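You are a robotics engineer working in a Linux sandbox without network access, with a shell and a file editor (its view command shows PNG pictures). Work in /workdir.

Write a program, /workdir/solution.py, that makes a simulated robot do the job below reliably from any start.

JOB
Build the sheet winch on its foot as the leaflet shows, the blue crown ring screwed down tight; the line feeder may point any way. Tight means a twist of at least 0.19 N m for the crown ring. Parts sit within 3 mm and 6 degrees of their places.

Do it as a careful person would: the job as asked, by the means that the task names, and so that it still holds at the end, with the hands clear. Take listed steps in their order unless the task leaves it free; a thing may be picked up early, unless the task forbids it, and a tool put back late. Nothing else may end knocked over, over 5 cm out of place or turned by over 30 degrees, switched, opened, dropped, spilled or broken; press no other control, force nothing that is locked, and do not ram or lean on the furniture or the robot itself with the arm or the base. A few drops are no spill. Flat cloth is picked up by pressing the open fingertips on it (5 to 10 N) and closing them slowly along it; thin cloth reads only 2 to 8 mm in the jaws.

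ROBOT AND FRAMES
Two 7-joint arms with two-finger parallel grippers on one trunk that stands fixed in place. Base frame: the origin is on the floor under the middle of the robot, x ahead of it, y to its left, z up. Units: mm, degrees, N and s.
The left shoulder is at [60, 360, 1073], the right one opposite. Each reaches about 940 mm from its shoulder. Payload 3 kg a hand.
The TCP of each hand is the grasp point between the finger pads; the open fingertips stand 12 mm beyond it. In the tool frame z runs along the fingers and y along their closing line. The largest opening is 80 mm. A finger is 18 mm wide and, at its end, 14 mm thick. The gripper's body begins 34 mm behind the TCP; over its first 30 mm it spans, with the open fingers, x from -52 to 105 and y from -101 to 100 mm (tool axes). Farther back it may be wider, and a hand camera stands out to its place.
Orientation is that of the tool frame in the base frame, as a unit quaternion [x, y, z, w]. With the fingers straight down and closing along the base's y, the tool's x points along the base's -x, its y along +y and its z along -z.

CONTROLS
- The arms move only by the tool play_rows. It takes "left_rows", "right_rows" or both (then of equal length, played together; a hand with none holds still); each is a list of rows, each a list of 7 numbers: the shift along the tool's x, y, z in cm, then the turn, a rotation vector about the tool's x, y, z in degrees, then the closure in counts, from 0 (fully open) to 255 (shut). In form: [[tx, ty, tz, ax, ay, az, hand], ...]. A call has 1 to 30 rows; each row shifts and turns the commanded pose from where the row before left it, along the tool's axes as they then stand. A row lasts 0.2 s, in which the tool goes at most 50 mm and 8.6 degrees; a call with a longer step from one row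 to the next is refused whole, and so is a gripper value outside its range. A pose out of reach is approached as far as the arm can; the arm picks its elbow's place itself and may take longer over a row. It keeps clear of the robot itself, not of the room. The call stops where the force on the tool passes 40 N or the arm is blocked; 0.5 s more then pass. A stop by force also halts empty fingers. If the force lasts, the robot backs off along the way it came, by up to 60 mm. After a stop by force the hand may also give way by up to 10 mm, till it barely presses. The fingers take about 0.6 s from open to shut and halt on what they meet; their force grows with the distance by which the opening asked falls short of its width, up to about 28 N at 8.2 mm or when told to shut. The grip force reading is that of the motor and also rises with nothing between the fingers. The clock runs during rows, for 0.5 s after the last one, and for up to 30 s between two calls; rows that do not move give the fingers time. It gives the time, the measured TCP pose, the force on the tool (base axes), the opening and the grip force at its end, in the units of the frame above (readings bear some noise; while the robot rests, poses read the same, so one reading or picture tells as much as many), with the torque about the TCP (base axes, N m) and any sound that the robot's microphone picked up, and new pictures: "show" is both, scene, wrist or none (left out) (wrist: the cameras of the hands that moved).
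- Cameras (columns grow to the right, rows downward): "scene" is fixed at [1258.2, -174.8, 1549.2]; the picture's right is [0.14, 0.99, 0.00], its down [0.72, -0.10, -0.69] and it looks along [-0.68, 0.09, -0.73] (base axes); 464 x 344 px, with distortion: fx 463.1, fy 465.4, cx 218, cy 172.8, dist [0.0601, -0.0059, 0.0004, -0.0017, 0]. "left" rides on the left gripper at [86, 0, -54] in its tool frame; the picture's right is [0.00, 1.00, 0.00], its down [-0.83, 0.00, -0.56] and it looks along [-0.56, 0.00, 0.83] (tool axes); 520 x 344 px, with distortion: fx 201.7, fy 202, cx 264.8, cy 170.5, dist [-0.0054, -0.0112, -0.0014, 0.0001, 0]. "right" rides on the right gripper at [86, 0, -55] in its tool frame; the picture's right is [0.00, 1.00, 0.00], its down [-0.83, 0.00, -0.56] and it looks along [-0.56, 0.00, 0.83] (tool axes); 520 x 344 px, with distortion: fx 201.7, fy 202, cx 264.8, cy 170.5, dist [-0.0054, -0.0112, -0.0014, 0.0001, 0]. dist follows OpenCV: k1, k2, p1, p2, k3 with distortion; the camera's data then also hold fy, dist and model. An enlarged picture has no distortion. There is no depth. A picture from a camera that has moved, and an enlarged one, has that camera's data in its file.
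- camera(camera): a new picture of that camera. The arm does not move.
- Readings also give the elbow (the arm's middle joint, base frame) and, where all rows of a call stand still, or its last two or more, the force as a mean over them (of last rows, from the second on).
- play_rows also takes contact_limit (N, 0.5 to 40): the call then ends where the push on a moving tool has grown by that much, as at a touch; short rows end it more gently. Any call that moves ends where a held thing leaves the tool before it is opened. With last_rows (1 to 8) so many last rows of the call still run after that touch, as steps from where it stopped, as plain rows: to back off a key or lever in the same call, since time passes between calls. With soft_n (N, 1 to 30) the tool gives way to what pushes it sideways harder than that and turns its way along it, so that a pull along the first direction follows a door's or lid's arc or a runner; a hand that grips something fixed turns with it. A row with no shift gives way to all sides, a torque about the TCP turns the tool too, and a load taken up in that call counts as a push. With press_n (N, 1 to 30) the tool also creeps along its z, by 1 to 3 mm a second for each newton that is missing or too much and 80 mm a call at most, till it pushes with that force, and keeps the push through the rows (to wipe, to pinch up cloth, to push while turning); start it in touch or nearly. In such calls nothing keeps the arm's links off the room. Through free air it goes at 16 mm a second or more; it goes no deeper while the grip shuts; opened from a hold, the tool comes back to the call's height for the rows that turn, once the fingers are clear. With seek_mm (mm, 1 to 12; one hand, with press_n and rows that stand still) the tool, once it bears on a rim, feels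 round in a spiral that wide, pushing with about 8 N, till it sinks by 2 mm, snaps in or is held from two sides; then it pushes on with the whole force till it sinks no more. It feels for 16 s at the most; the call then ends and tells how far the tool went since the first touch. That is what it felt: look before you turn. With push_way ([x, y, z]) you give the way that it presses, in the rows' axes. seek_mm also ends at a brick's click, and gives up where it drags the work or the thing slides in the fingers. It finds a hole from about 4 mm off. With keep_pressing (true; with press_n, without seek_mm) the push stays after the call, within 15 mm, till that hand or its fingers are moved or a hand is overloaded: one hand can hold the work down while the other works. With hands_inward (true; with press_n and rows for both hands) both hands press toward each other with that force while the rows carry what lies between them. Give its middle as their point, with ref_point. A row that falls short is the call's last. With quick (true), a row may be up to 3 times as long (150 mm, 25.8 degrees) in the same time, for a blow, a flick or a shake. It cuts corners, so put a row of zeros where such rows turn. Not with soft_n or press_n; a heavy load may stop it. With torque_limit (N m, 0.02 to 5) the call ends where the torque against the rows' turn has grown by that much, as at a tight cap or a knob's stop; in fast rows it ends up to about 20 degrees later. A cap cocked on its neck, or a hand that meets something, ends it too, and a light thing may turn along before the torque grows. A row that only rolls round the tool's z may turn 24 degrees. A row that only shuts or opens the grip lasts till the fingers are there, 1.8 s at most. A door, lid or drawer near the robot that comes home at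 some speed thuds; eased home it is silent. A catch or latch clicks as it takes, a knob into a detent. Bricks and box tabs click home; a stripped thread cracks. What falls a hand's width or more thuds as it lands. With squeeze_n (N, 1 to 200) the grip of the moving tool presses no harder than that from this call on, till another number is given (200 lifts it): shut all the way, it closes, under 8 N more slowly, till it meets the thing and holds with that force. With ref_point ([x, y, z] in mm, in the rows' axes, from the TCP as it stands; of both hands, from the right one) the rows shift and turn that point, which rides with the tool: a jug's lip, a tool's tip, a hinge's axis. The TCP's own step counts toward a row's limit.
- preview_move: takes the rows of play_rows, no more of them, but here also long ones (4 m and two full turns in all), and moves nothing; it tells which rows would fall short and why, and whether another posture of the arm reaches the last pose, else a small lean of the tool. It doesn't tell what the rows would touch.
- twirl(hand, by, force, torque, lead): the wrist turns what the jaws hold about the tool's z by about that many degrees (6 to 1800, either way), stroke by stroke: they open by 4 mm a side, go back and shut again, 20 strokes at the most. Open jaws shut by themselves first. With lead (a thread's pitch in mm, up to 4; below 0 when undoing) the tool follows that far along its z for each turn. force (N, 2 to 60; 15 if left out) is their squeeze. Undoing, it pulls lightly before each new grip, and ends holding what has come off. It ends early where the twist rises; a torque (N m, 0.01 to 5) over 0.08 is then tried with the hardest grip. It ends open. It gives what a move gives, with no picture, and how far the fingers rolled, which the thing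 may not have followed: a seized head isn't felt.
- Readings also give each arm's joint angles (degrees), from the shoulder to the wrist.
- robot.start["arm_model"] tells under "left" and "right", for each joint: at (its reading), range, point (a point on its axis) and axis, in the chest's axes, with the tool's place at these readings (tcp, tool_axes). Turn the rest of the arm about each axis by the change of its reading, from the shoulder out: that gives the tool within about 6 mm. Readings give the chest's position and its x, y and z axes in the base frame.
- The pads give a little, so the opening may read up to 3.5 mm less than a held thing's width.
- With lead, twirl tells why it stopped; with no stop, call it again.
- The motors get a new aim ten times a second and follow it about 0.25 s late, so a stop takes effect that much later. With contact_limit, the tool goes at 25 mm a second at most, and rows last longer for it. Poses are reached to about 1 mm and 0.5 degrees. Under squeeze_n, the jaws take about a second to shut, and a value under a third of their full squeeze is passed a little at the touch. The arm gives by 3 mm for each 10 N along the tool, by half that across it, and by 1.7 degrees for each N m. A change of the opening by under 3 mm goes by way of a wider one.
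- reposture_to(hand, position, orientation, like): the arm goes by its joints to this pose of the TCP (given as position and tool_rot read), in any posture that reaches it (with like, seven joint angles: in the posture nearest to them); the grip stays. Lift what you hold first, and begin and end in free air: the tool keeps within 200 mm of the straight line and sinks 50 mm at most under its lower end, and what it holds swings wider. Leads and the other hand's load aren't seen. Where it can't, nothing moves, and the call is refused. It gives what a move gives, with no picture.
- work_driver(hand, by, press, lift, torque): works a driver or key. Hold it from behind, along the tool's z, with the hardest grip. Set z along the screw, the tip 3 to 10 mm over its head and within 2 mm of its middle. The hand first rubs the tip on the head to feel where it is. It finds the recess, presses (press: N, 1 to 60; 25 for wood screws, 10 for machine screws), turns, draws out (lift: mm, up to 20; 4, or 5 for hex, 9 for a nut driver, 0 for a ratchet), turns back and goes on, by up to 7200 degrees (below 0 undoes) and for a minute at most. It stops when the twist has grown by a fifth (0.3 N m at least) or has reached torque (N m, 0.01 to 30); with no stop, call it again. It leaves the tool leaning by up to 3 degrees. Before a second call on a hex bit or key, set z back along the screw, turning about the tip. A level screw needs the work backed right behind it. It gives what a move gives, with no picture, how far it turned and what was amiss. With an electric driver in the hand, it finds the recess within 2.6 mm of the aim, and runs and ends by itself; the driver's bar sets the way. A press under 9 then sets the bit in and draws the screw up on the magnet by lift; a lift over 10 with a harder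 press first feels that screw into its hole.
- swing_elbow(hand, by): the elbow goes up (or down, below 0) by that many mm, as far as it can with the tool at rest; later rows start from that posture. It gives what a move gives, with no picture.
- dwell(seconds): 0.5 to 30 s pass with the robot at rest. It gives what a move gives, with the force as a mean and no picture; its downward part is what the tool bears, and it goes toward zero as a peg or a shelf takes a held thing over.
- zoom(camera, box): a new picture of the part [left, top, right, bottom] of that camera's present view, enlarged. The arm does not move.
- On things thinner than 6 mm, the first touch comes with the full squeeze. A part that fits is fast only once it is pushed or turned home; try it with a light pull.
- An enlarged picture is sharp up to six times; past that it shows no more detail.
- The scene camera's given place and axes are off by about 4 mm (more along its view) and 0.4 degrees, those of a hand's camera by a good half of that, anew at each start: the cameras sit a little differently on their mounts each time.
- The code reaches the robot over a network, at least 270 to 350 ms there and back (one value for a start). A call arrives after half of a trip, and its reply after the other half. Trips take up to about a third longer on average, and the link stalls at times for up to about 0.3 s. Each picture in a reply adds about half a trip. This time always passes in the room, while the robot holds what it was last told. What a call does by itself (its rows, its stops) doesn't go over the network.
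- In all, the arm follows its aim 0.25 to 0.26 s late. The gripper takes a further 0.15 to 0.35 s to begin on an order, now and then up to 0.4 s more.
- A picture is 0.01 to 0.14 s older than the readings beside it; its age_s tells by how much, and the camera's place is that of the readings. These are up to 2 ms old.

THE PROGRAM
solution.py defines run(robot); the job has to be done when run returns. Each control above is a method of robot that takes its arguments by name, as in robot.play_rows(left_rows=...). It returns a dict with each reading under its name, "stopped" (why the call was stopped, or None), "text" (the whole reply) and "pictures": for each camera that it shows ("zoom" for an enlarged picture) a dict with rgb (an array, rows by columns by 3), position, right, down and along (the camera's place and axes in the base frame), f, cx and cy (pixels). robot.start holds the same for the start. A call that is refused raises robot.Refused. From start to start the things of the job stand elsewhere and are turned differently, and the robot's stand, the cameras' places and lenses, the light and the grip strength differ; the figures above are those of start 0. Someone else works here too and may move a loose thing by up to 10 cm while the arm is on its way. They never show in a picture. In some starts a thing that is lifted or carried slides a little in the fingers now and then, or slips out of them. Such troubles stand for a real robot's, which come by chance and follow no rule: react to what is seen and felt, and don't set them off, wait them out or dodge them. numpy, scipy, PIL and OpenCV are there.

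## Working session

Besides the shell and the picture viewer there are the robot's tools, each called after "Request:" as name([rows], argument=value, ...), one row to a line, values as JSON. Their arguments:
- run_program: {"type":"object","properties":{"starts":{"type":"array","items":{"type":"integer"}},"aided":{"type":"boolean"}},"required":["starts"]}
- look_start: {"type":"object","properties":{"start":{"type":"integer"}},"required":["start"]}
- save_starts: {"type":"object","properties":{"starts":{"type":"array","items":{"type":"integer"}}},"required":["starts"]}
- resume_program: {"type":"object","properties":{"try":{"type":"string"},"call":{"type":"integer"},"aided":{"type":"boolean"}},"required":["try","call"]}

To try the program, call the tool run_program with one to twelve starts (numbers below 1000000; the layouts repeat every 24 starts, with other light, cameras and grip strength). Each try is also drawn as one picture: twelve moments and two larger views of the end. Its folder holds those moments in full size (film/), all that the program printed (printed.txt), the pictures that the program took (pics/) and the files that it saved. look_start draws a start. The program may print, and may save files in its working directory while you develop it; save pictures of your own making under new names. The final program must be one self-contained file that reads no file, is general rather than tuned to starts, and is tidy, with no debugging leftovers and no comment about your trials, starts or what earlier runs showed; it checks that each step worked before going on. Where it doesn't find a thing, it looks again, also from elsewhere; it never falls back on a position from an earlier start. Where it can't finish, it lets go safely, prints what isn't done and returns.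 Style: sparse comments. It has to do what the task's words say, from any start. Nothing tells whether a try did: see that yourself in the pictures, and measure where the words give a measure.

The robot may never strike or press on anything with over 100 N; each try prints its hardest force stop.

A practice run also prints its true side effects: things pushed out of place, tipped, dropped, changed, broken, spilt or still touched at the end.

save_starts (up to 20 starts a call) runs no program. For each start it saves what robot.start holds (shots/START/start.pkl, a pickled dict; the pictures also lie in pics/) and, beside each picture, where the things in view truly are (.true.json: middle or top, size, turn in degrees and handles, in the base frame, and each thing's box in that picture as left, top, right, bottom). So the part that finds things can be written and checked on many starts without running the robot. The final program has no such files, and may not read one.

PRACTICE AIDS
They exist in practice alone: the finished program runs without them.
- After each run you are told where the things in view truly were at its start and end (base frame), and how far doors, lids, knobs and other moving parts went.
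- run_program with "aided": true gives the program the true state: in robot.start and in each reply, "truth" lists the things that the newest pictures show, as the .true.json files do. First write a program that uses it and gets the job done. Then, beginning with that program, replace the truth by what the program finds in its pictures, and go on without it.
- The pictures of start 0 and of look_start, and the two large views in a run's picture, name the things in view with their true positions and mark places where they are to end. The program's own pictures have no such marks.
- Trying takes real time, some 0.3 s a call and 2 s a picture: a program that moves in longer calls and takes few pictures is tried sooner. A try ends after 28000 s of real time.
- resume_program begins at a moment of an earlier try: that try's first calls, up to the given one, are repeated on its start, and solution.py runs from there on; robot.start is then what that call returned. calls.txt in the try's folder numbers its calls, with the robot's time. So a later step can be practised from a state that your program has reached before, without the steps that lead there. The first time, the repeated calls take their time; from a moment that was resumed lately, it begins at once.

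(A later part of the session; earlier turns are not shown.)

```bash
cd /workdir; cat dev/p3_vision.py
```

```text
# ---------------------------------------------------------------- pictures

CAMERA = frame([85.6, 0, -54.6], spin([0, -34.2, 0]) @ spin([0, 0, 90]))
CONTRASTS = np.array([[0.5, 0.7, 0.4], [6, -6, 0], [1, 1, -2]])


def edge_field(rgb, sigma):
    """Colour gradient at twice its angle, scaled so that any clean edge peaks near 1."""
    tone = cv2.GaussianBlur(cv2.transform(np.log(rgb.astype(np.float32) + 20), CONTRASTS), (0, 0), sigma)
    gx, gy = (cv2.Sobel(tone, -1, dx, 1 - dx, scale=sigma / 8) for dx in (1, 0))
    xx, yy, xy = (np.einsum("ijk,ijk->ij", a, b) for a, b in ((gx, gx), (gy, gy), (gx, gy)))
    peak = cv2.dilate(xx + yy, np.ones((2 * round(1.5 * sigma) + 1,) * 2)) + 0.06 ** 2
    return np.dstack([(xx - yy) / peak, 2 * xy / peak])


def edge_pattern(ways):
    """What the edge field holds on edges that run these ways."""
    x, y = unit(ways).T
    return np.c_[y * y - x * x, -2 * x * y].astype(np.float32)


def sample(image, pixels):
    return cv2.remap(image, pixels.astype(np.float32), None, cv2.INTER_LINEAR, borderMode=cv2.BORDER_REFLECT)


def hidden(points, eye, things):
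    steps = np.cumsum(np.linspace(1.2, 10, 44))
    rays = points[:, None] + steps[:, None] * unit(eye - points)[:, None]
    return sum((thing.distance(rays, 1).min(1) < -0.15 for thing in things), np.zeros(len(points))) > 0


class Picture:
    def __init__(self, data, arm):
        self.arm, self.rgb = arm, data["rgb"]
        self.given = frame(data["position"], np.c_[data["right"], data["down"], data["along"]])
        self.lens = np.array([[data["f"], 0, data["cx"]], [0, data["f"], data["cy"]], [0, 0, 1]])
        self.tool = self.given @ inverse(CAMERA)
        self.pads = Thing(Pads(80 * (1 - arm.closure / 255)), self.tool)
        self.hand = Thing(Kind("hand", [box for box, _ in hand_boxes(arm.opening)[5:]], 101, 12), self.tool)
        self.fields = {}

    @property
    def pose(self):
        return self.given @ self.arm.mount_error

    def pixels(self, local):
        return self.lens[:2, 2] + self.lens[0, 0] * local[..., :2] / np.maximum(local[..., 2:], 1)

    def project(self, points):
        return self.pixels(apply(inverse(self.pose), points))

    def covers(self, points):
        pixels = self.project(points)
        return np.all((pixels > 3) & (pixels < np.array(self.rgb.shape[1::-1]) - 4), axis=-1)

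    def field(self, blur):
        level = int(np.clip(round(np.log2(max(blur, 0.1)) + 1), 0, 5))
        if level not in self.fields:
            self.fields[level] = (cv2.GaussianBlur(self.field(0), (0, 0), 2.0 ** (level - 1)) if level
                                  else edge_field(self.rgb, 1.2))
        return self.fields[level]


class Outline:
    """The edges of a thing that a picture should show."""

    def __init__(self, picture, thing, screens=()):
        self.picture = picture
        eye = picture.pose[:3, 3]
        edges = thing.edges(eye)
        edges = edges[picture.covers(apply(thing.pose, edges[:, :3]))]
        edges = edges[~hidden(apply(thing.pose, edges[:, :3]), eye, screens)]
        self.points, self.weight = edges[:, :3], edges[:, 6].sum()
        ends = [picture.project(apply(thing.pose, self.points + share * edges[:, 3:6])) for share in (0, 1)]
        self.pattern = edge_pattern(ends[1] - ends[0]) * edges[:, 6:].astype(np.float32)
        self.scale = picture.lens[0, 0] / norm(thing.place - eye)

    def score(self, poses, blur=0, mounts=None):
        camera = self.picture.pose if mounts is None else self.picture.given @ mounts
        local = apply((inverse(camera) @ poses).astype(np.float32), self.points.astype(np.float32))
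        seen = sample(self.picture.field(blur * self.scale), self.picture.pixels(local))
        return seen.reshape(len(seen), -1) @ self.pattern.ravel()


def outlines(pictures, thing, others=()):
    rim = thing.rim()
    lines = [Outline(picture, thing, [thing, picture.hand, *others]) for picture in pictures
             if picture.covers(rim).sum() > 8]
    return [line for line in lines if line.weight > 8]


def climb(score, spread, blur, rounds, count):
    """Cross-entropy search round zero for the highest score(values, blur); the blur shrinks as it goes."""
    random = np.random.default_rng(0)
    free = np.flatnonzero(spread)
    mean, cover = np.zeros(len(free)), np.diag(np.square(spread, dtype=float)[free])
    values, bound = np.zeros((count, len(spread))), 3 * np.asarray(spread)[free]
    for width in np.geomspace(blur, 0.1, rounds):
        values[:, free] = np.clip(random.multivariate_normal(mean, cover, count), -bound, bound)
        values[0, free] = mean
        best = values[np.argsort(-score(values, width))[:count // 8]][:, free]
        cover = 0.3 * cover + 0.7 * (best - mean).T @ (best - mean) / len(best)
        mean = best.mean(0)
    values[0, free] = mean
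    return values[0]


def nudge(values):
    return frame(values[..., :3], spin(values[..., 3:6]))


def refine(thing, pictures, spread, others=(), about=None, rounds=10):
    """Fits a thing's edges, shifting and turning it in the frame `about` by some `spread` (mm, degrees)."""
    about = frame(thing.centre) if about is None else about
    lines = outlines(pictures, thing, others)
    if not lines:
        return Thing(thing.kind, thing.pose)
    weight, start = sum(line.weight for line in lines), inverse(about) @ thing.pose
    spread = np.array(spread, float)

    def score(values, blur):
        poses = about @ nudge(values) @ start
        return (sum(line.score(poses, blur) for line in lines) / weight
                - 0.001 * np.sum((values / np.maximum(spread, 1e-6)) ** 2, 1))

    values = climb(score, spread, 0.6 * spread[:3].max(), rounds, 40 * np.count_nonzero(spread))
    pose = about @ nudge(values) @ start
    return Thing(thing.kind, pose, float(sum(line.score(pose[None])[0] for line in lines) / weight))


def calibrate(arm, foot, pictures, finger_pictures):
    """Fits the camera's place on its mount and the foot's place together."""
    fingers = [Outline(picture, picture.pads) for picture in finger_pictures]
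    spread = np.array([2.5, 2.5, 2.5, 0.3, 0.3, 0.3, 3, 3, 0, 0, 0, 2])
    for share in (1, 0.3):
        lines = outlines(pictures, foot)
        weight, mount = sum(line.weight for line in lines), arm.mount_error
        before = np.r_[mount[:3, 3], rotation_vector(mount[:3, :3])]

        def score(values, blur):
            poses, mounts = foot.pose @ nudge(values[:, 6:]), nudge(before + values[:, :6])
            return (sum(line.score(poses, blur, mounts) for line in lines) / weight
                    + sum(line.score(line.picture.pads.pose, blur, mounts) / line.weight for line in fingers) / 6
                    - 0.001 * np.sum(((before + values[:, :6]) / spread[:6]) ** 2, 1))

        values = climb(score, share * spread, 2.5 * share, 20, 300)
        arm.mount_error = nudge(before + values[:6])
        foot = Thing(foot.kind, foot.pose @ nudge(values[6:]), float(sum(
            line.score(foot.pose @ nudge(values[None, 6:]))[0] for line in lines) / weight))
    return foot


def off_colour(thing, pictures, others=()):
    """How far the colour of a thing's face lies outside the bounds of its kind."""
    face = thing.face()
    around = np.vstack([circle(min(thing.kind.radius, 90) + gap, TABLE, *thing.place[:2]) for gap in (12, 25, 40)])
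    found = []
    for picture in pictures:
        shown = picture.covers(face)
        if shown.sum() > 8:
            shown &= ~hidden(face + UP, picture.pose[:3, 3], [picture.hand, *others])
        if shown.sum() > 8:
            own, table = (np.median(np.log(sample(picture.rgb, picture.project(points)[None])[0] + 10.0), axis=0)
                          for points in (face[shown], around))
            found.append([own[0] - own[1], own[2] - own[1], (own - table).mean()])
    if not found:
        return 1.0
    colour = np.median(found, axis=0)
    return float(np.abs(colour - np.clip(colour, *np.transpose(thing.kind.colours))) @ [1, 1, 0.4])


def clashes(thing, others):
    """Whether a thing would take up the room of another."""
    rim = thing.rim()
    rim = np.vstack([rim, (rim + rim.mean(0)) / 2])
    return any(norm((thing.place - other.place)[:2]) < 11 or np.mean(other.distance(rim, 1) < -1.5) > 0.1
               for other in others)


def supported(thing, others):
    """Whether a thing lies flat on the bench or else touches another."""
    rim = thing.rim()
    flat = rim[:, 2].min() < TABLE + 2 and abs((slant(thing.pose) + 45) % 90 - 45) < 5
    return flat or any(other.distance(rim, 9).min() < 4 for other in others)


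class Overhead:
    """The edges in several views, laid over each other on level planes with cells of 2 mm."""

    def __init__(self, pictures, centre, half):
        self.pictures, self.corner, self.size = pictures, np.array(centre[:2]) - half, half
        self.views, self.planes = {}, {}
        for picture in pictures:
            ground = inverse(picture.pose) @ frame([*self.corner - 0.5, TABLE])
            warp = picture.lens @ ground[:3, [0, 1, 3]]
            layers = np.dstack([picture.rgb, np.pad(np.full(np.array(picture.rgb.shape[:2]) - 6, 1, np.uint8), 3)])
            layers = cv2.warpPerspective(layers, warp, (2 * half, 2 * half), borderMode=cv2.BORDER_REPLICATE,
                                         flags=cv2.INTER_LINEAR | cv2.WARP_INVERSE_MAP)
            left, top, width, height = cv2.boundingRect(layers[..., 3].copy())
            if min(width, height) > 8:
                window = np.s_[top:top + height, left:left + width]
                field = np.zeros((2 * half, 2 * half, 3), np.float32)
                field[window] = np.dstack([edge_field(layers[window][..., :3], 1.0), np.ones((height, width))])
                field[window] *= layers[window][..., 3:]
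                eye = tuple(picture.pose[:3, 3].round())
                self.views[eye] = self.views.get(eye, 0) + cv2.resize(field, (half, half), interpolation=cv2.INTER_AREA)
        for field in self.views.values():
            field /= np.maximum(field[..., 2:], 1)

    def plane(self, z):
        z = 3 * round(z / 3)
        if z not in self.planes:
            total = np.zeros((self.size, self.size, 3), np.float32)
            for eye, field in self.views.items():
                scale = (eye[2] - TABLE) / (eye[2] - z)
                warp = np.c_[scale * np.eye(2), (1 - scale) * (eye[:2] - self.corner) / 2]
                total += cv2.warpAffine(field, warp, total.shape[:2], flags=cv2.INTER_LINEAR | cv2.WARP_INVERSE_MAP)
            self.planes[z] = [total[..., i] / (total[..., 2] + 0.5) for i in (0, 1)]
        return self.planes[z]

    def search(self, kind, rests, count):
        """The best places for a kind of thing that lies in one of these poses, shifted along the table."""
        best, which = np.zeros((self.size, self.size), np.float32), np.zeros((self.size, self.size), int)
        for index, rest in enumerate(rests):
            edges = Thing(kind, rest).edges(9000 * UP)
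            points = apply(rest, edges[:, :3])
            keep = np.flatnonzero((edges[:, 6] == 1) & (points[:, 2] < TABLE + 150))
            keep = keep[~hidden(points[keep], 9000 * UP, [Thing(kind, rest)])]
            keep = keep[::1 + len(keep) // 70]
            total = np.zeros_like(best)
            for point, pattern in zip(points[keep], edge_pattern(edges[keep, 3:6] @ rest[:2, :3].T)):
                shift = np.round(point[1::-1] / 2).astype(int)
                source, target = (tuple(slice(max(s, 0), max(self.size + min(s, 0), 0)) for s in way) for way in (shift, -shift))
                for plane, share in zip(self.plane(point[2]), pattern):
                    cv2.scaleAdd(plane[source], float(share / len(keep)), total[target], total[target])
            which[total > best] = index
            best = np.maximum(best, total)
        peaks = np.argwhere((best == cv2.dilate(best, np.ones((9, 9)))) & (best > 0.03))
        peaks = peaks[np.argsort(-best[tuple(peaks.T)])[:count]]
        return [Thing(kind, shifted(rests[which[row, column]], [*self.corner + 2 * np.array([column, row]), 0]),
                      float(best[row, column])) for row, column in peaks]

    def find(self, kind, rests, count, others, plausible=lambda guess: True):
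        """Up to `count` fits for a kind of thing, the surest first."""
        guesses = []
        for group in rests:
            found = (guess for guess in self.search(FEEDER_RING if group is RING_RESTS else kind, group, 80)
                     if plausible(guess) and not clashes(guess, others)
                     and (kind is FEEDER or supported(guess, others)) and off_colour(guess, self.pictures, others) < 0.12)
            guesses += islice(found, count)
        fits = [fit_feeder(guess, self.pictures, others, 6) if kind is FEEDER else
                refine(guess, self.pictures, [2, 2, 0, 0, 0, yaw_spread(guess)], others, rounds=6) for guess in guesses]
        found = []
        for fit in sorted(fits, key=lambda fit: 2 * off_colour(fit, self.pictures, others) - fit.match):
            if len(found) < count and fit.match > 0.2 and not clashes(fit, found):
                found.append(fit)
        return found


def yaw_spread(thing):
    if thing.kind in PARTS and slant(thing.pose) < 1:
        return 0
    return min(100 / norm(thing.rim() - thing.centre).max(), 6)


def circling(count):
    return np.arange(count) * 360 / count


RING_RESTS = np.concatenate([laid(FEEDER_RING, pitch, circling(count), np.arange(0, 42 - pitch / 2, 6))
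                             for pitch, count in ((0, 1), (20, 8), (36, 12))])


def rests_of(kind, upset):
    """Groups of poses in which a part may lie; an `upset` one may have fallen anywhere."""
    if kind is FEEDER:
        steep = [laid(kind, 90, circling(36), LEVELS[:2], spun) for spun in (0, -71.4, 71.4)]
        return [RING_RESTS] + [np.concatenate(steep)] * upset
    if not upset:
        return [standing()]
    tipped = [laid(kind, pitch, circling(12), np.arange(0, 24, 5.5)) for pitch in (14, 28, 45)]
    return [standing(), np.concatenate([laid(kind, 0, [0], np.r_[LEVELS[1:], 8, 14, 27, 36]), *tipped]),
            laid(kind, side_pitch(kind), circling(120 if kind is SHAFT else 24), LEVELS)]


def fit_round(guess, pictures, others):
    """Fits a round part in any pose, but prefers one that is flat or on its side on a level face."""
    kind = guess.kind
    free = guess
    for share in (1, 0.4):
        free = refine(free, pictures, share * np.r_[2, 2, 3, np.full(3, min(200 / kind.height, 7))], others)
    axis = free.pose[:3, 2] * (np.sign(free.pose[2, 2]) if kind in REVERSIBLE else 1)
    yaw, pitch = np.degrees([np.arctan2(axis[1], axis[0]), np.arccos(np.clip(axis[2], -1, 1))])
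    lift = free.rim()[:, 2].min() - TABLE
    level = LEVELS[np.abs(LEVELS - lift).argmin()]
    free, flat = (Thing(kind, shifted(laid(kind, angle, [yaw], [z])[0], free.centre * [1, 1, 0]), free.match)
                  for angle, z in ((pitch, max(lift, 0)), (side_pitch(kind) * (pitch > 45), level)))
    flat = refine(flat, pictures, [1.5, 1.5, 0, 0, 0, yaw_spread(flat) / 2], others)
    return flat if flat.match > free.match - 0.06 else free


def fit_feeder(guess, pictures, others, rounds=10):
    """Fits the feeder's ring, then finds the arm and the leg that belong to it, either way up."""
    ring = guess.pose if guess.pose[2, 2] > 0 else guess.pose @ overturn(FEEDER)
    ring = refine(Thing(FEEDER_RING, ring), pictures, [2, 2, 3, 7, 7, 7 * guess.lying], others, rounds=rounds)
    bar = Kind("bar", FEEDER.solids[1:2], 47, 8)
    starts = [guess.pose] if guess.lying else []
    for face in (np.eye(4), overturn(FEEDER)):
        poses = ring.pose @ turn("z", circling(60)) @ face
        scores = np.zeros(len(poses))
        for first in range(0, len(poses), 5):
            for line in outlines(pictures, Thing(bar, poses[first + 2]), [ring]):
                scores[first:first + 5] += line.score(poses[first:first + 5], 1)
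        starts.append(poses[scores.argmax()])
    fits = [refine(Thing(FEEDER, pose), pictures, [1, 1, 1, 3, 3, 4], others, frame(pose[:3, 3]), rounds) for pose in starts]
    return max(fits, key=lambda fit: fit.match - 0.01 * min(abs(hover_gap(fit, others)), 10))


def hover_gap(feeder, others):
    """Gap between the feeder's outer end and what lies under it."""
    end = apply(feeder.pose, grid([42, 46], [-6, 6], [-22, 8]))
    return min(end[:, 2].min() - TABLE, *(other.distance(end, 30).min() for other in others))
```

```bash
cd /workdir; cat dev/p4_arm.py dev/p5_plan.py
```

```text
# ---------------------------------------------------------------- arms

# Balls of the forearm: share of the way from the wrist to the elbow, offset along the wrist's axis, radius.
FOREARM = np.array([[0, 20, 46], [0, -35, 50], [0, -85, 48], [0.18, -85, 38], [0.36, -60, 45], [0.58, 0, 60], [0.8, 0, 62]])
LINK_RADII = np.r_[FOREARM[:, 2], 50, 46]


class Arm:
    """One arm: its kinematics, its readings and the pose that it was last told."""

    def __init__(self, robot, side):
        self.robot, self.side = robot, side
        self.sign = 1 if side == "right" else -1
        start = robot.start
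        model = start["arm_model"][side]
        chest = frame(start["chest position"], np.transpose(start["chest axes"]))
        self.zero = np.array(model["at"])
        self.limits = np.array(model["range"]).T
        self.pivots = apply(chest, np.array(model["point"]))
        self.axes = np.array(model["axis"]) @ chest[:3, :3].T
        self.zero_tool = chest @ frame(model["tcp"], np.transpose(model["tool_axes"]))
        self.shoulder = self.pivots[0]
        self.closure = 0
        self.mount_error = np.eye(4)
        self.lens = start["pictures"][side]
        self.foot = self.held = None
        self.bias = np.zeros(3)
        self.read(start)
        self.aim = self.pose

    def read(self, reply):
        side = self.side
        self.reply = reply
        self.pose = frame(reply[side + "_position"] + self.bias, Rotation.from_quat(reply[side + "_tool_rot"]).as_matrix())
        self.force = np.array(reply.get(side + "_mean force", reply[side + "_wrist_force"]))
        self.opening = reply[side + "_opening"]
        self.joints = np.array(reply[side + "_joint angles"])
        return reply

    def angles(self, poses):
        """Yaw, lean and tilt, with the yaw wound into the wrist's range."""
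        axes = DOWN @ poses[..., :3, :3]
        angles = np.degrees(np.stack([np.arctan2(axes[..., 0, 1], axes[..., 1, 1]), np.arcsin(np.clip(axes[..., 2, 1], -1, 1)),
                                      np.arctan2(-axes[..., 2, 0], axes[..., 2, 2])], -1))
        low = 70 * self.sign - 180
        angles[..., 0] = (angles[..., 0] - low) % 360 + low
        return angles

    def forward(self, joints):
        pose = np.tile(np.eye(4), (len(joints), 1, 1))
        pivots, axes = [], []
        for i, (pivot, axis) in enumerate(zip(self.pivots, self.axes)):
            pivots.append(pose[:, :3, :3] @ pivot + pose[:, :3, 3])
            axes.append(pose[:, :3, :3] @ axis)
            rotation = spin(np.outer(joints[:, i] - self.zero[i], axis))
            pose = pose @ frame(pivot - rotation @ pivot, rotation)
        return pose @ self.zero_tool, np.stack(pivots, 1), np.stack(axes, 1)

    def links(self, joints):
        """Centres of the balls that stand for the forearm and the wrist."""
        tools, pivots, axes = self.forward(joints)
        wrist, elbow = pivots[:, 5:6], pivots[:, 3:4]
        forearm = wrist + FOREARM[:, :1] * (elbow - wrist) + FOREARM[:, 1:2] * axes[:, 5:6]
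        return np.concatenate([forearm, apply(tools, np.outer([-235, -175], UP))], 1)

    def solve(self, poses):
        """Joint angles with the elbow straight up, and the degrees left to the nearest limit."""
        way = poses[:, :3, 3] - 220 * poses[:, :3, 2] - self.shoulder
        joints = np.tile([0.0, 20, 0, 100, 0, 60, 0], (len(poses), 1))
        joints[:, 0] = self.sign * np.degrees(np.arctan2(way[:, 1], way[:, 0]))
        joints[:, 6] = joints[:, 0] - self.sign * self.angles(poses)[:, 0]
        for _ in range(14):
            at, pivots, axes = self.forward(joints)
            error = np.c_[(poses[:, :3, 3] - at[:, :3, 3]) / 300,
                          np.radians(rotation_vector(poses[:, :3, :3] @ at[:, :3, :3].transpose(0, 2, 1)))]
            rates = np.concatenate([np.cross(axes, at[:, None, :3, 3] - pivots) / 300, axes], 2)
            rates[:, 2] = 0
            square = rates.transpose(0, 2, 1) @ rates + 0.002 * np.eye(6)
            step = np.degrees(rates @ np.linalg.solve(square, error[..., None]))[..., 0]
            joints = np.clip(joints + step / np.maximum(1, np.abs(step).max(1, keepdims=True) / 25), *self.limits)
        room = np.minimum(joints - self.limits[0], self.limits[1] - joints)
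        room[:, 3] = np.minimum(joints[:, 3] - 30, room[:, 3])
        return joints, np.where(norm(error) < 0.01, room.min(1), -90)

    def play(self, poses, **options):
        """Runs the tool through these poses. Returns why it stopped, or None."""
        for first in range(0, len(poses), 30):
            rows = []
            for pose in poses[first:first + 30]:
                step = inverse(self.aim) @ pose
                rows.append([*(step[:3, 3] / 10).tolist(), *rotation_vector(step[:3, :3]).tolist(), self.closure])
                self.aim = pose
            reply = self.read(self.robot.play_rows(**{self.side + "_rows": rows}, **options))
            if reply["stopped"] or "press_n" in options or "soft_n" in options:
                self.aim = self.pose
            if reply["stopped"]:
                return reply["stopped"]
        return None

    def spaced(self, corners, step, ease=True):
        """Rows' poses along these corners, at most `step` mm apart."""
        corners = np.array(corners)
        values = np.c_[corners[:, :3, 3], self.angles(corners)]
        legs = np.diff(values, axis=0)
        ends = np.r_[0, np.cumsum(np.maximum(norm(legs[:, :3]) / step, np.abs(legs[:, 3:]).sum(1) / 8) + 1e-6)]
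        count = int(np.ceil(ends[-1])) + (2 if ease and ends[-1] > 1 else 0)
        weights = np.minimum(1, np.minimum(np.arange(count) + 1, count - np.arange(count)) / (3 if ease else 1))
        places = np.cumsum(weights) / weights.sum() * ends[-1]
        values = np.stack([np.interp(places, ends, column) for column in values.T], 1)
        return tool_pose(values[:, :3], values[:, 3:])

    def move(self, pose, step=40, **options):
        return self.play(self.spaced([self.aim, pose], step, ease=step > 10), **options)

    def set_opening(self, width):
        self.closure = int(np.clip(round(255 * (1 - width / 80)), 0, 255))

    def fingers(self, width, **options):
        self.set_opening(width)
        return self.play([self.aim] * 2, **options)

    def go(self, pose):
        """A move through free air."""
        if norm(pose[:3, 3] - self.aim[:3, 3]) > 0.5 or norm(self.angles(pose) - self.angles(self.aim)) > 0.5:
            self.expect(self.move(pose))
        if norm(pose[:3, 3] - self.pose[:3, 3]) > 10:
            self.aim = self.pose
            raise Trouble(f"the {self.side} arm fell short")

    def swing(self, pose, joints):
        """A long move through free air. It goes by the joints, since the elbow wanders in long rows."""
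        if np.abs(joints - self.joints).max() > 15:
            orientation = Rotation.from_matrix(pose[:3, :3]).as_quat().tolist()
            try:
                reply = self.read(self.robot.reposture_to(hand=self.side, position=(pose[:3, 3] - self.bias).tolist(),
                                                          orientation=orientation, like=joints.tolist()))
                self.aim = self.pose if reply["stopped"] else pose
                self.expect(reply["stopped"])
            except self.robot.Refused:
                pass
        self.go(pose)

    def grip(self):
        """The grip that it has on the held part."""
        return Grip(inverse(self.held.pose), self.opening + 1, play=9)

    def expect(self, stopped):
        if stopped:
            raise Trouble(f"the {self.side} arm stopped: {stopped}")

    def creep(self, pose, limit):
        """A short, guarded move that makes up for the arm's present lag."""
        lag = self.aim @ inverse(self.pose)
        lag = frame(self.aim[:3, 3] - self.pose[:3, 3] + pose[:3, 3], lag[:3, :3] @ pose[:3, :3])
        return self.move(lag, 4.5, contact_limit=limit)

    def picture(self, box):
        reply = self.robot.zoom(camera=self.side, box=[int(round(value)) for value in box])
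        picture = Picture(reply["pictures"]["zoom"], self)
        # The tool's reading has a steady offset that the camera's place does not share.
        change = 0.2 * (picture.tool - self.pose)[:3, 3]
        self.bias, self.pose = self.bias + change, shifted(self.pose, change)
        return picture

    def look(self, points, margin=20, detail=2.6):
        """An enlarged picture round these points, with at most `detail` pixels to the millimetre."""
        local = apply(inverse(self.pose @ CAMERA), points)
        depth = np.maximum(local[:, 2:], 30)
        pixels = [self.lens["cx"], self.lens["cy"]] + self.lens["f"] * local[:, :2] / depth
        size = np.array(self.lens["rgb"].shape[1::-1])
        span = np.ptp(pixels, axis=0) + 2 * margin * self.lens["f"] / depth.mean()
        span = size * np.clip(max(*span / size, self.lens["f"] / depth.mean() / detail), 0.18, 1)
        low = np.clip((pixels.max(0) + pixels.min(0) - span) / 2, 0, size - span)
        return self.picture([*low, *low + span])


# ---------------------------------------------------------------- planning

@dataclass(eq=False)
class Grip:
    """The tool's pose in a part's frame, the part's width there, and the room between it and the open fingers."""
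    tool: np.ndarray
    width: float
    cost: float = 0
    play: float = 10

    @property
    def opening(self):
        return self.width + self.play


def pinch(tilt, floor, ahead=0):
    """Tool pose with the pads on the z axis and the fingers' lowest corner at the height `floor`."""
    cos, sin = np.cos(np.radians(tilt)), np.sin(np.radians(tilt))
    return tool_pose([7 * sin + ahead * cos, 0, floor + 12 * cos + 9 * abs(sin)], [0, 0, tilt])


def round_grips(width, floor, tilts=(-15, 0, 10, 20, 25, 30, 35, 42, 50), ahead=0):
    return [Grip(pinch(tilt, floor, ahead), width, 0.08 * abs(tilt - 5) + 0.2 * max(tilt - 30, 0)) for tilt in tilts]


def side_grips(kind, width, heights):
    """Grips across a part on its side, at these heights along its axis. The tilted ones can stand it up."""
    grips = []
    for height in heights:
        lying = inverse(frame([height, 0, width / 2]) @ turn("y", -90.0))
        grips += [Grip(lying @ turn("z", yaw) @ pinch(tilt, max(width / 2 - 9, 1)), width, 3)
                  for yaw, tilt in ((0.0, -32), (0.0, -27), (0.0, 0), (180.0, 0), (180.0, 44), (180.0, 50))]
    if kind is not SHAFT:
        lying = inverse(frame([kind.height / 2, 0, width / 2]) @ turn("y", -90.0))
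        grips += [Grip(lying @ turn("z", 90.0) @ pinch(0, max(width / 2 - 9, 1.5), ahead), kind.height, 8) for ahead in (-6, 0, 6)]
    return grips


def feeder_grips():
    """Grips across the feeder's ring, its arm and its leg, from either face."""
    over = overturn(FEEDER)
    grips = []
    for tilt, side in grid(np.arange(-60, 61, 10), [0, 180]):
        cost = 0.08 * abs(tilt)
        grips += [Grip(face @ turn("z", side + spun) @ pinch(tilt, floor), 42, cost + abs(spun) / 30 + (floor > 0))
                  for face in (np.eye(4), over) for spun, floor in grid(np.arange(-54, 55, 18), [-2, 2])]
        grips += [Grip(face @ frame([x, 0, 0]) @ turn("z", side) @ pinch(tilt, floor), 12.4, cost + 5)
                  for face, x, floor in ((np.eye(4), 37, -2), (over, 38, 2), (over, 43, 14), (over, 43, 21))]
    return grips


@lru_cache
def cramped_feeder_grips():
    """Leaning grips across the feeder's ring, and grips with one finger in its bore."""
    grips = []
    for face, side in product((np.eye(4), overturn(FEEDER)), (0, 180)):
        grips += [Grip(face @ turn("z", side + spun) @ frame(4 * UP) @ turn("x", lean) @ pinch(tilt, -3), 42, 10 + abs(lean) / 2, 6)
                  for spun, lean, tilt in grid(np.arange(-54, 55, 9), [-8, -4, 0, 4, 8], np.arange(-30, 31, 5))]
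        grips += [Grip(face @ turn("z", way) @ frame([0, 15.5, 0]) @ turn("z", float(side)) @ pinch(tilt, 1.5), 10.9, 12, 6)
                  for way, tilt in grid(np.arange(-45, 226, 15), [-10, 0, 10])]
    return grips


GRIPS = {PIN: round_grips(10, 12.5, ahead=4), GEAR: round_grips(37, 2.5, ahead=4), THRUST: round_grips(50, 2),
         CAGE: round_grips(39.5, 6), SPACER: round_grips(37, 2), JAW: round_grips(44, 19.5),
         DRUM: round_grips(56.5, 56, (0, 15, 30, 40, 50)), SHAFT: round_grips(21, 128),
         CROWN: round_grips(47.5, 4), FEEDER: feeder_grips()}
SIDE_GRIPS = {PIN: side_grips(PIN, 10, (16, 20)), SHAFT: side_grips(SHAFT, 14, (85, 105)),
              **{kind: side_grips(kind, GRIPS[kind][0].width, [kind.height / 2 + 3]) for kind in (GEAR, THRUST, CAGE, SPACER, CROWN)}}
FINE_SPINS = turn("z", circling(120))
SPINS = FINE_SPINS[::4]


@lru_cache
def hand_balls(opening):
    return np.vstack([box.balls(radius) + [0, 0, 0, 2 * (i < 5)] for i, (box, radius) in enumerate(hand_boxes(opening))])


def gaps(centres, radii, things, limit):
    """For each row of balls, the least gap to these things, cut off at `limit`."""
    least = np.full(len(centres), float(limit))
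    for thing in things:
        least = np.minimum(least, (thing.distance(centres, limit + radii.max()) - radii).min(1))
    return least


def hand_gaps(tools, opening, things, limit):
    balls = hand_balls(round(opening))
    return gaps(apply(tools, balls[:, :3]), balls[:, 3], things, limit)


def raised(poses, height):
    return shifted(poses, np.maximum(height - poses[..., 2, 3], 0)[..., None] * UP)


def link_gaps(arm, joints, things, limit):
    centres = arm.links(joints)
    return np.minimum(gaps(centres, LINK_RADII, things, limit), (centres[..., 2] - LINK_RADII).min(1) - TABLE)


def reach_costs(arm, tools, things):
    """Grows as the arm nears a joint's limit or a thing; infinite where it cannot stand."""
    joints, room = arm.solve(tools)
    gap = link_gaps(arm, joints, things, 40)
    return np.where((gap > 10) & (room > 3), 0.25 * np.maximum(25 - room, 0) + 0.3 * (40 - gap), np.inf)


def stand_costs(arm, poses, grips, things, lifts=0):
    """For each pose of a part and each grip, the cost of coming down to it and rising from it."""
    tools = shifted(poses[:, None] @ np.array([grip.tool for grip in grips]), np.multiply.outer(lifts, UP)).reshape(-1, 4, 4)
    openings = np.tile([grip.opening for grip in grips], len(poses))
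    costs = np.where(tools[:, 2, 2] < -0.4, 0.01 * np.abs(arm.angles(tools)[:, 0] - arm.angles(arm.aim)[0]), np.inf)
    for opening in np.unique(openings):
        balls, rows = hand_balls(round(opening)), np.flatnonzero((openings == opening) & np.isfinite(costs))
        for batch in np.array_split(rows, 1 + len(rows) // 400) if len(rows) else ():
            lowest = (apply(tools[batch], balls[:, :3])[..., 2] - balls[:, 3]).min(1)
            gap = hand_gaps(tools[batch], opening, things, 12)
            costs[batch] += np.where((gap > 0.9) & (lowest > TABLE + 0.9), 0.8 * (12 - gap) + 12 / np.maximum(gap, 1), np.inf)
    for stands in (tools, raised(tools, 990)):
        rows = np.flatnonzero(np.isfinite(costs))
        if len(rows):
            costs[rows] += reach_costs(arm, stands[rows], things)
    return costs.reshape(len(poses), -1)


@dataclass
class Goal:
    """Where a part is to go: its poses, any of which will do, and how far above them its guide begins."""
    poses: np.ndarray
    entry: float = 0
    post: Thing = None

    def drop(self, grip):
        """How far above its seat the part must be let go, for the hand to stay clear of the post."""
        if self.post is None:
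            return 0
        drops = np.arange(self.entry, -2, -2).clip(0)
        clear = hand_gaps(shifted(self.poses[0] @ grip.tool, drops[:, None] * UP), grip.opening, [self.post], 9) > 2.5
        return drops[max(np.cumprod(clear).sum() - 1, 0)]

    def costs(self, arm, kind, grips, things):
        """The cost for each of the poses and each grip, and for each grip the height at which it lets go."""
        drops = np.array([self.drop(grip) for grip in grips], float)
        costs = stand_costs(arm, self.poses, grips, things, drops)
        for extra in (15, 30):
            stuck = np.flatnonzero(np.isinf(costs).all(0) & (drops + 7 <= self.entry))
            if len(stuck):
                drops[stuck] += 3
                costs[:, stuck] = extra + stand_costs(arm, self.poses, [grips[i] for i in stuck], things, drops[stuck])
        costs[:, drops > max(self.entry - 5, 0)] = np.inf
        return costs + drops * (0.25 if kind is DRUM else 0.02), drops


@dataclass(eq=False)
class Pick:
    """A way to take a part; `pose` is the part's pose with the spin that suits the grip."""
    arm: Arm
    grip: Grip
    pose: np.ndarray
    cost: float

    @property
    def tool(self):
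        return self.pose @ self.grip.tool


def picks(arm, part, things, tried, cramped):
    """The ways in which an arm can take a part; `cramped` ones leave less room. Those like the ones `tried` cost more."""
    kind = part.kind
    poses = part.pose[None] if kind is FEEDER else part.pose @ (SPINS[::15] if part.lying else FINE_SPINS[::2])
    if kind in REVERSIBLE and part.lying:
        poses = np.concatenate([poses, poses @ overturn(kind)])
    grips = SIDE_GRIPS.get(kind, GRIPS[kind]) if part.lying else GRIPS[kind]
    if cramped:
        grips = [Grip(grip.tool, grip.width, grip.cost + 8, 5) for grip in grips] + (cramped_feeder_grips() if kind is FEEDER else [])
    costs = stand_costs(arm, poses, grips, things)
    for earlier in tried:
        tools = poses[:, None] @ np.array([grip.tool for grip in grips])
        costs += 10 * (earlier.arm is arm) * (np.abs(tools - earlier.tool)[..., :3, :3].max((2, 3)) < 0.4)
    return [Pick(arm, grip, pose, cost + grip.cost) for grip, cost, pose in zip(grips, costs.min(0), poses[costs.argmin(0)])
            if np.isfinite(cost) and hand_gaps(grip.tool[None], grip.opening, [Thing(kind, np.eye(4))], 5)[0] > 1.2]


def routes(options, kind, goal_for, things):
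    """For each arm and each pose of its goal, the best pick that gets a part there: (cost, pick, pose), best first."""
    found = []
    for arm in dict.fromkeys(pick.arm for pick in options):
        own, goal = [pick for pick in options if pick.arm is arm], goal_for(arm)
        costs = goal.costs(arm, kind, [pick.grip for pick in own], things)[0] + [pick.cost for pick in own]
        found += [(row.min(), own[row.argmin()], pose) for row, pose in zip(costs, goal.poses) if np.isfinite(row.min())]
    return sorted(found, key=lambda route: route[0])


def rests_aside(kind):
    """Groups of poses in which a part can be set down, the handiest first."""
    yaws = circling(18)
    if kind is FEEDER:
        return [laid(kind, pitch, yaws) for pitch in (-19.5, 90, 180)]
    return [standing(yaws)] * (kind is not SHAFT) + [laid(kind, -side_pitch(kind), yaws)] * (kind in SIDE_GRIPS)


def covers(upper, lower):
    """Whether one thing is in the way of lifting another."""
    return upper.distance(lower.rim() + np.arange(6, 50, 3)[:, None, None] * UP, 1).min() < -1.5
```

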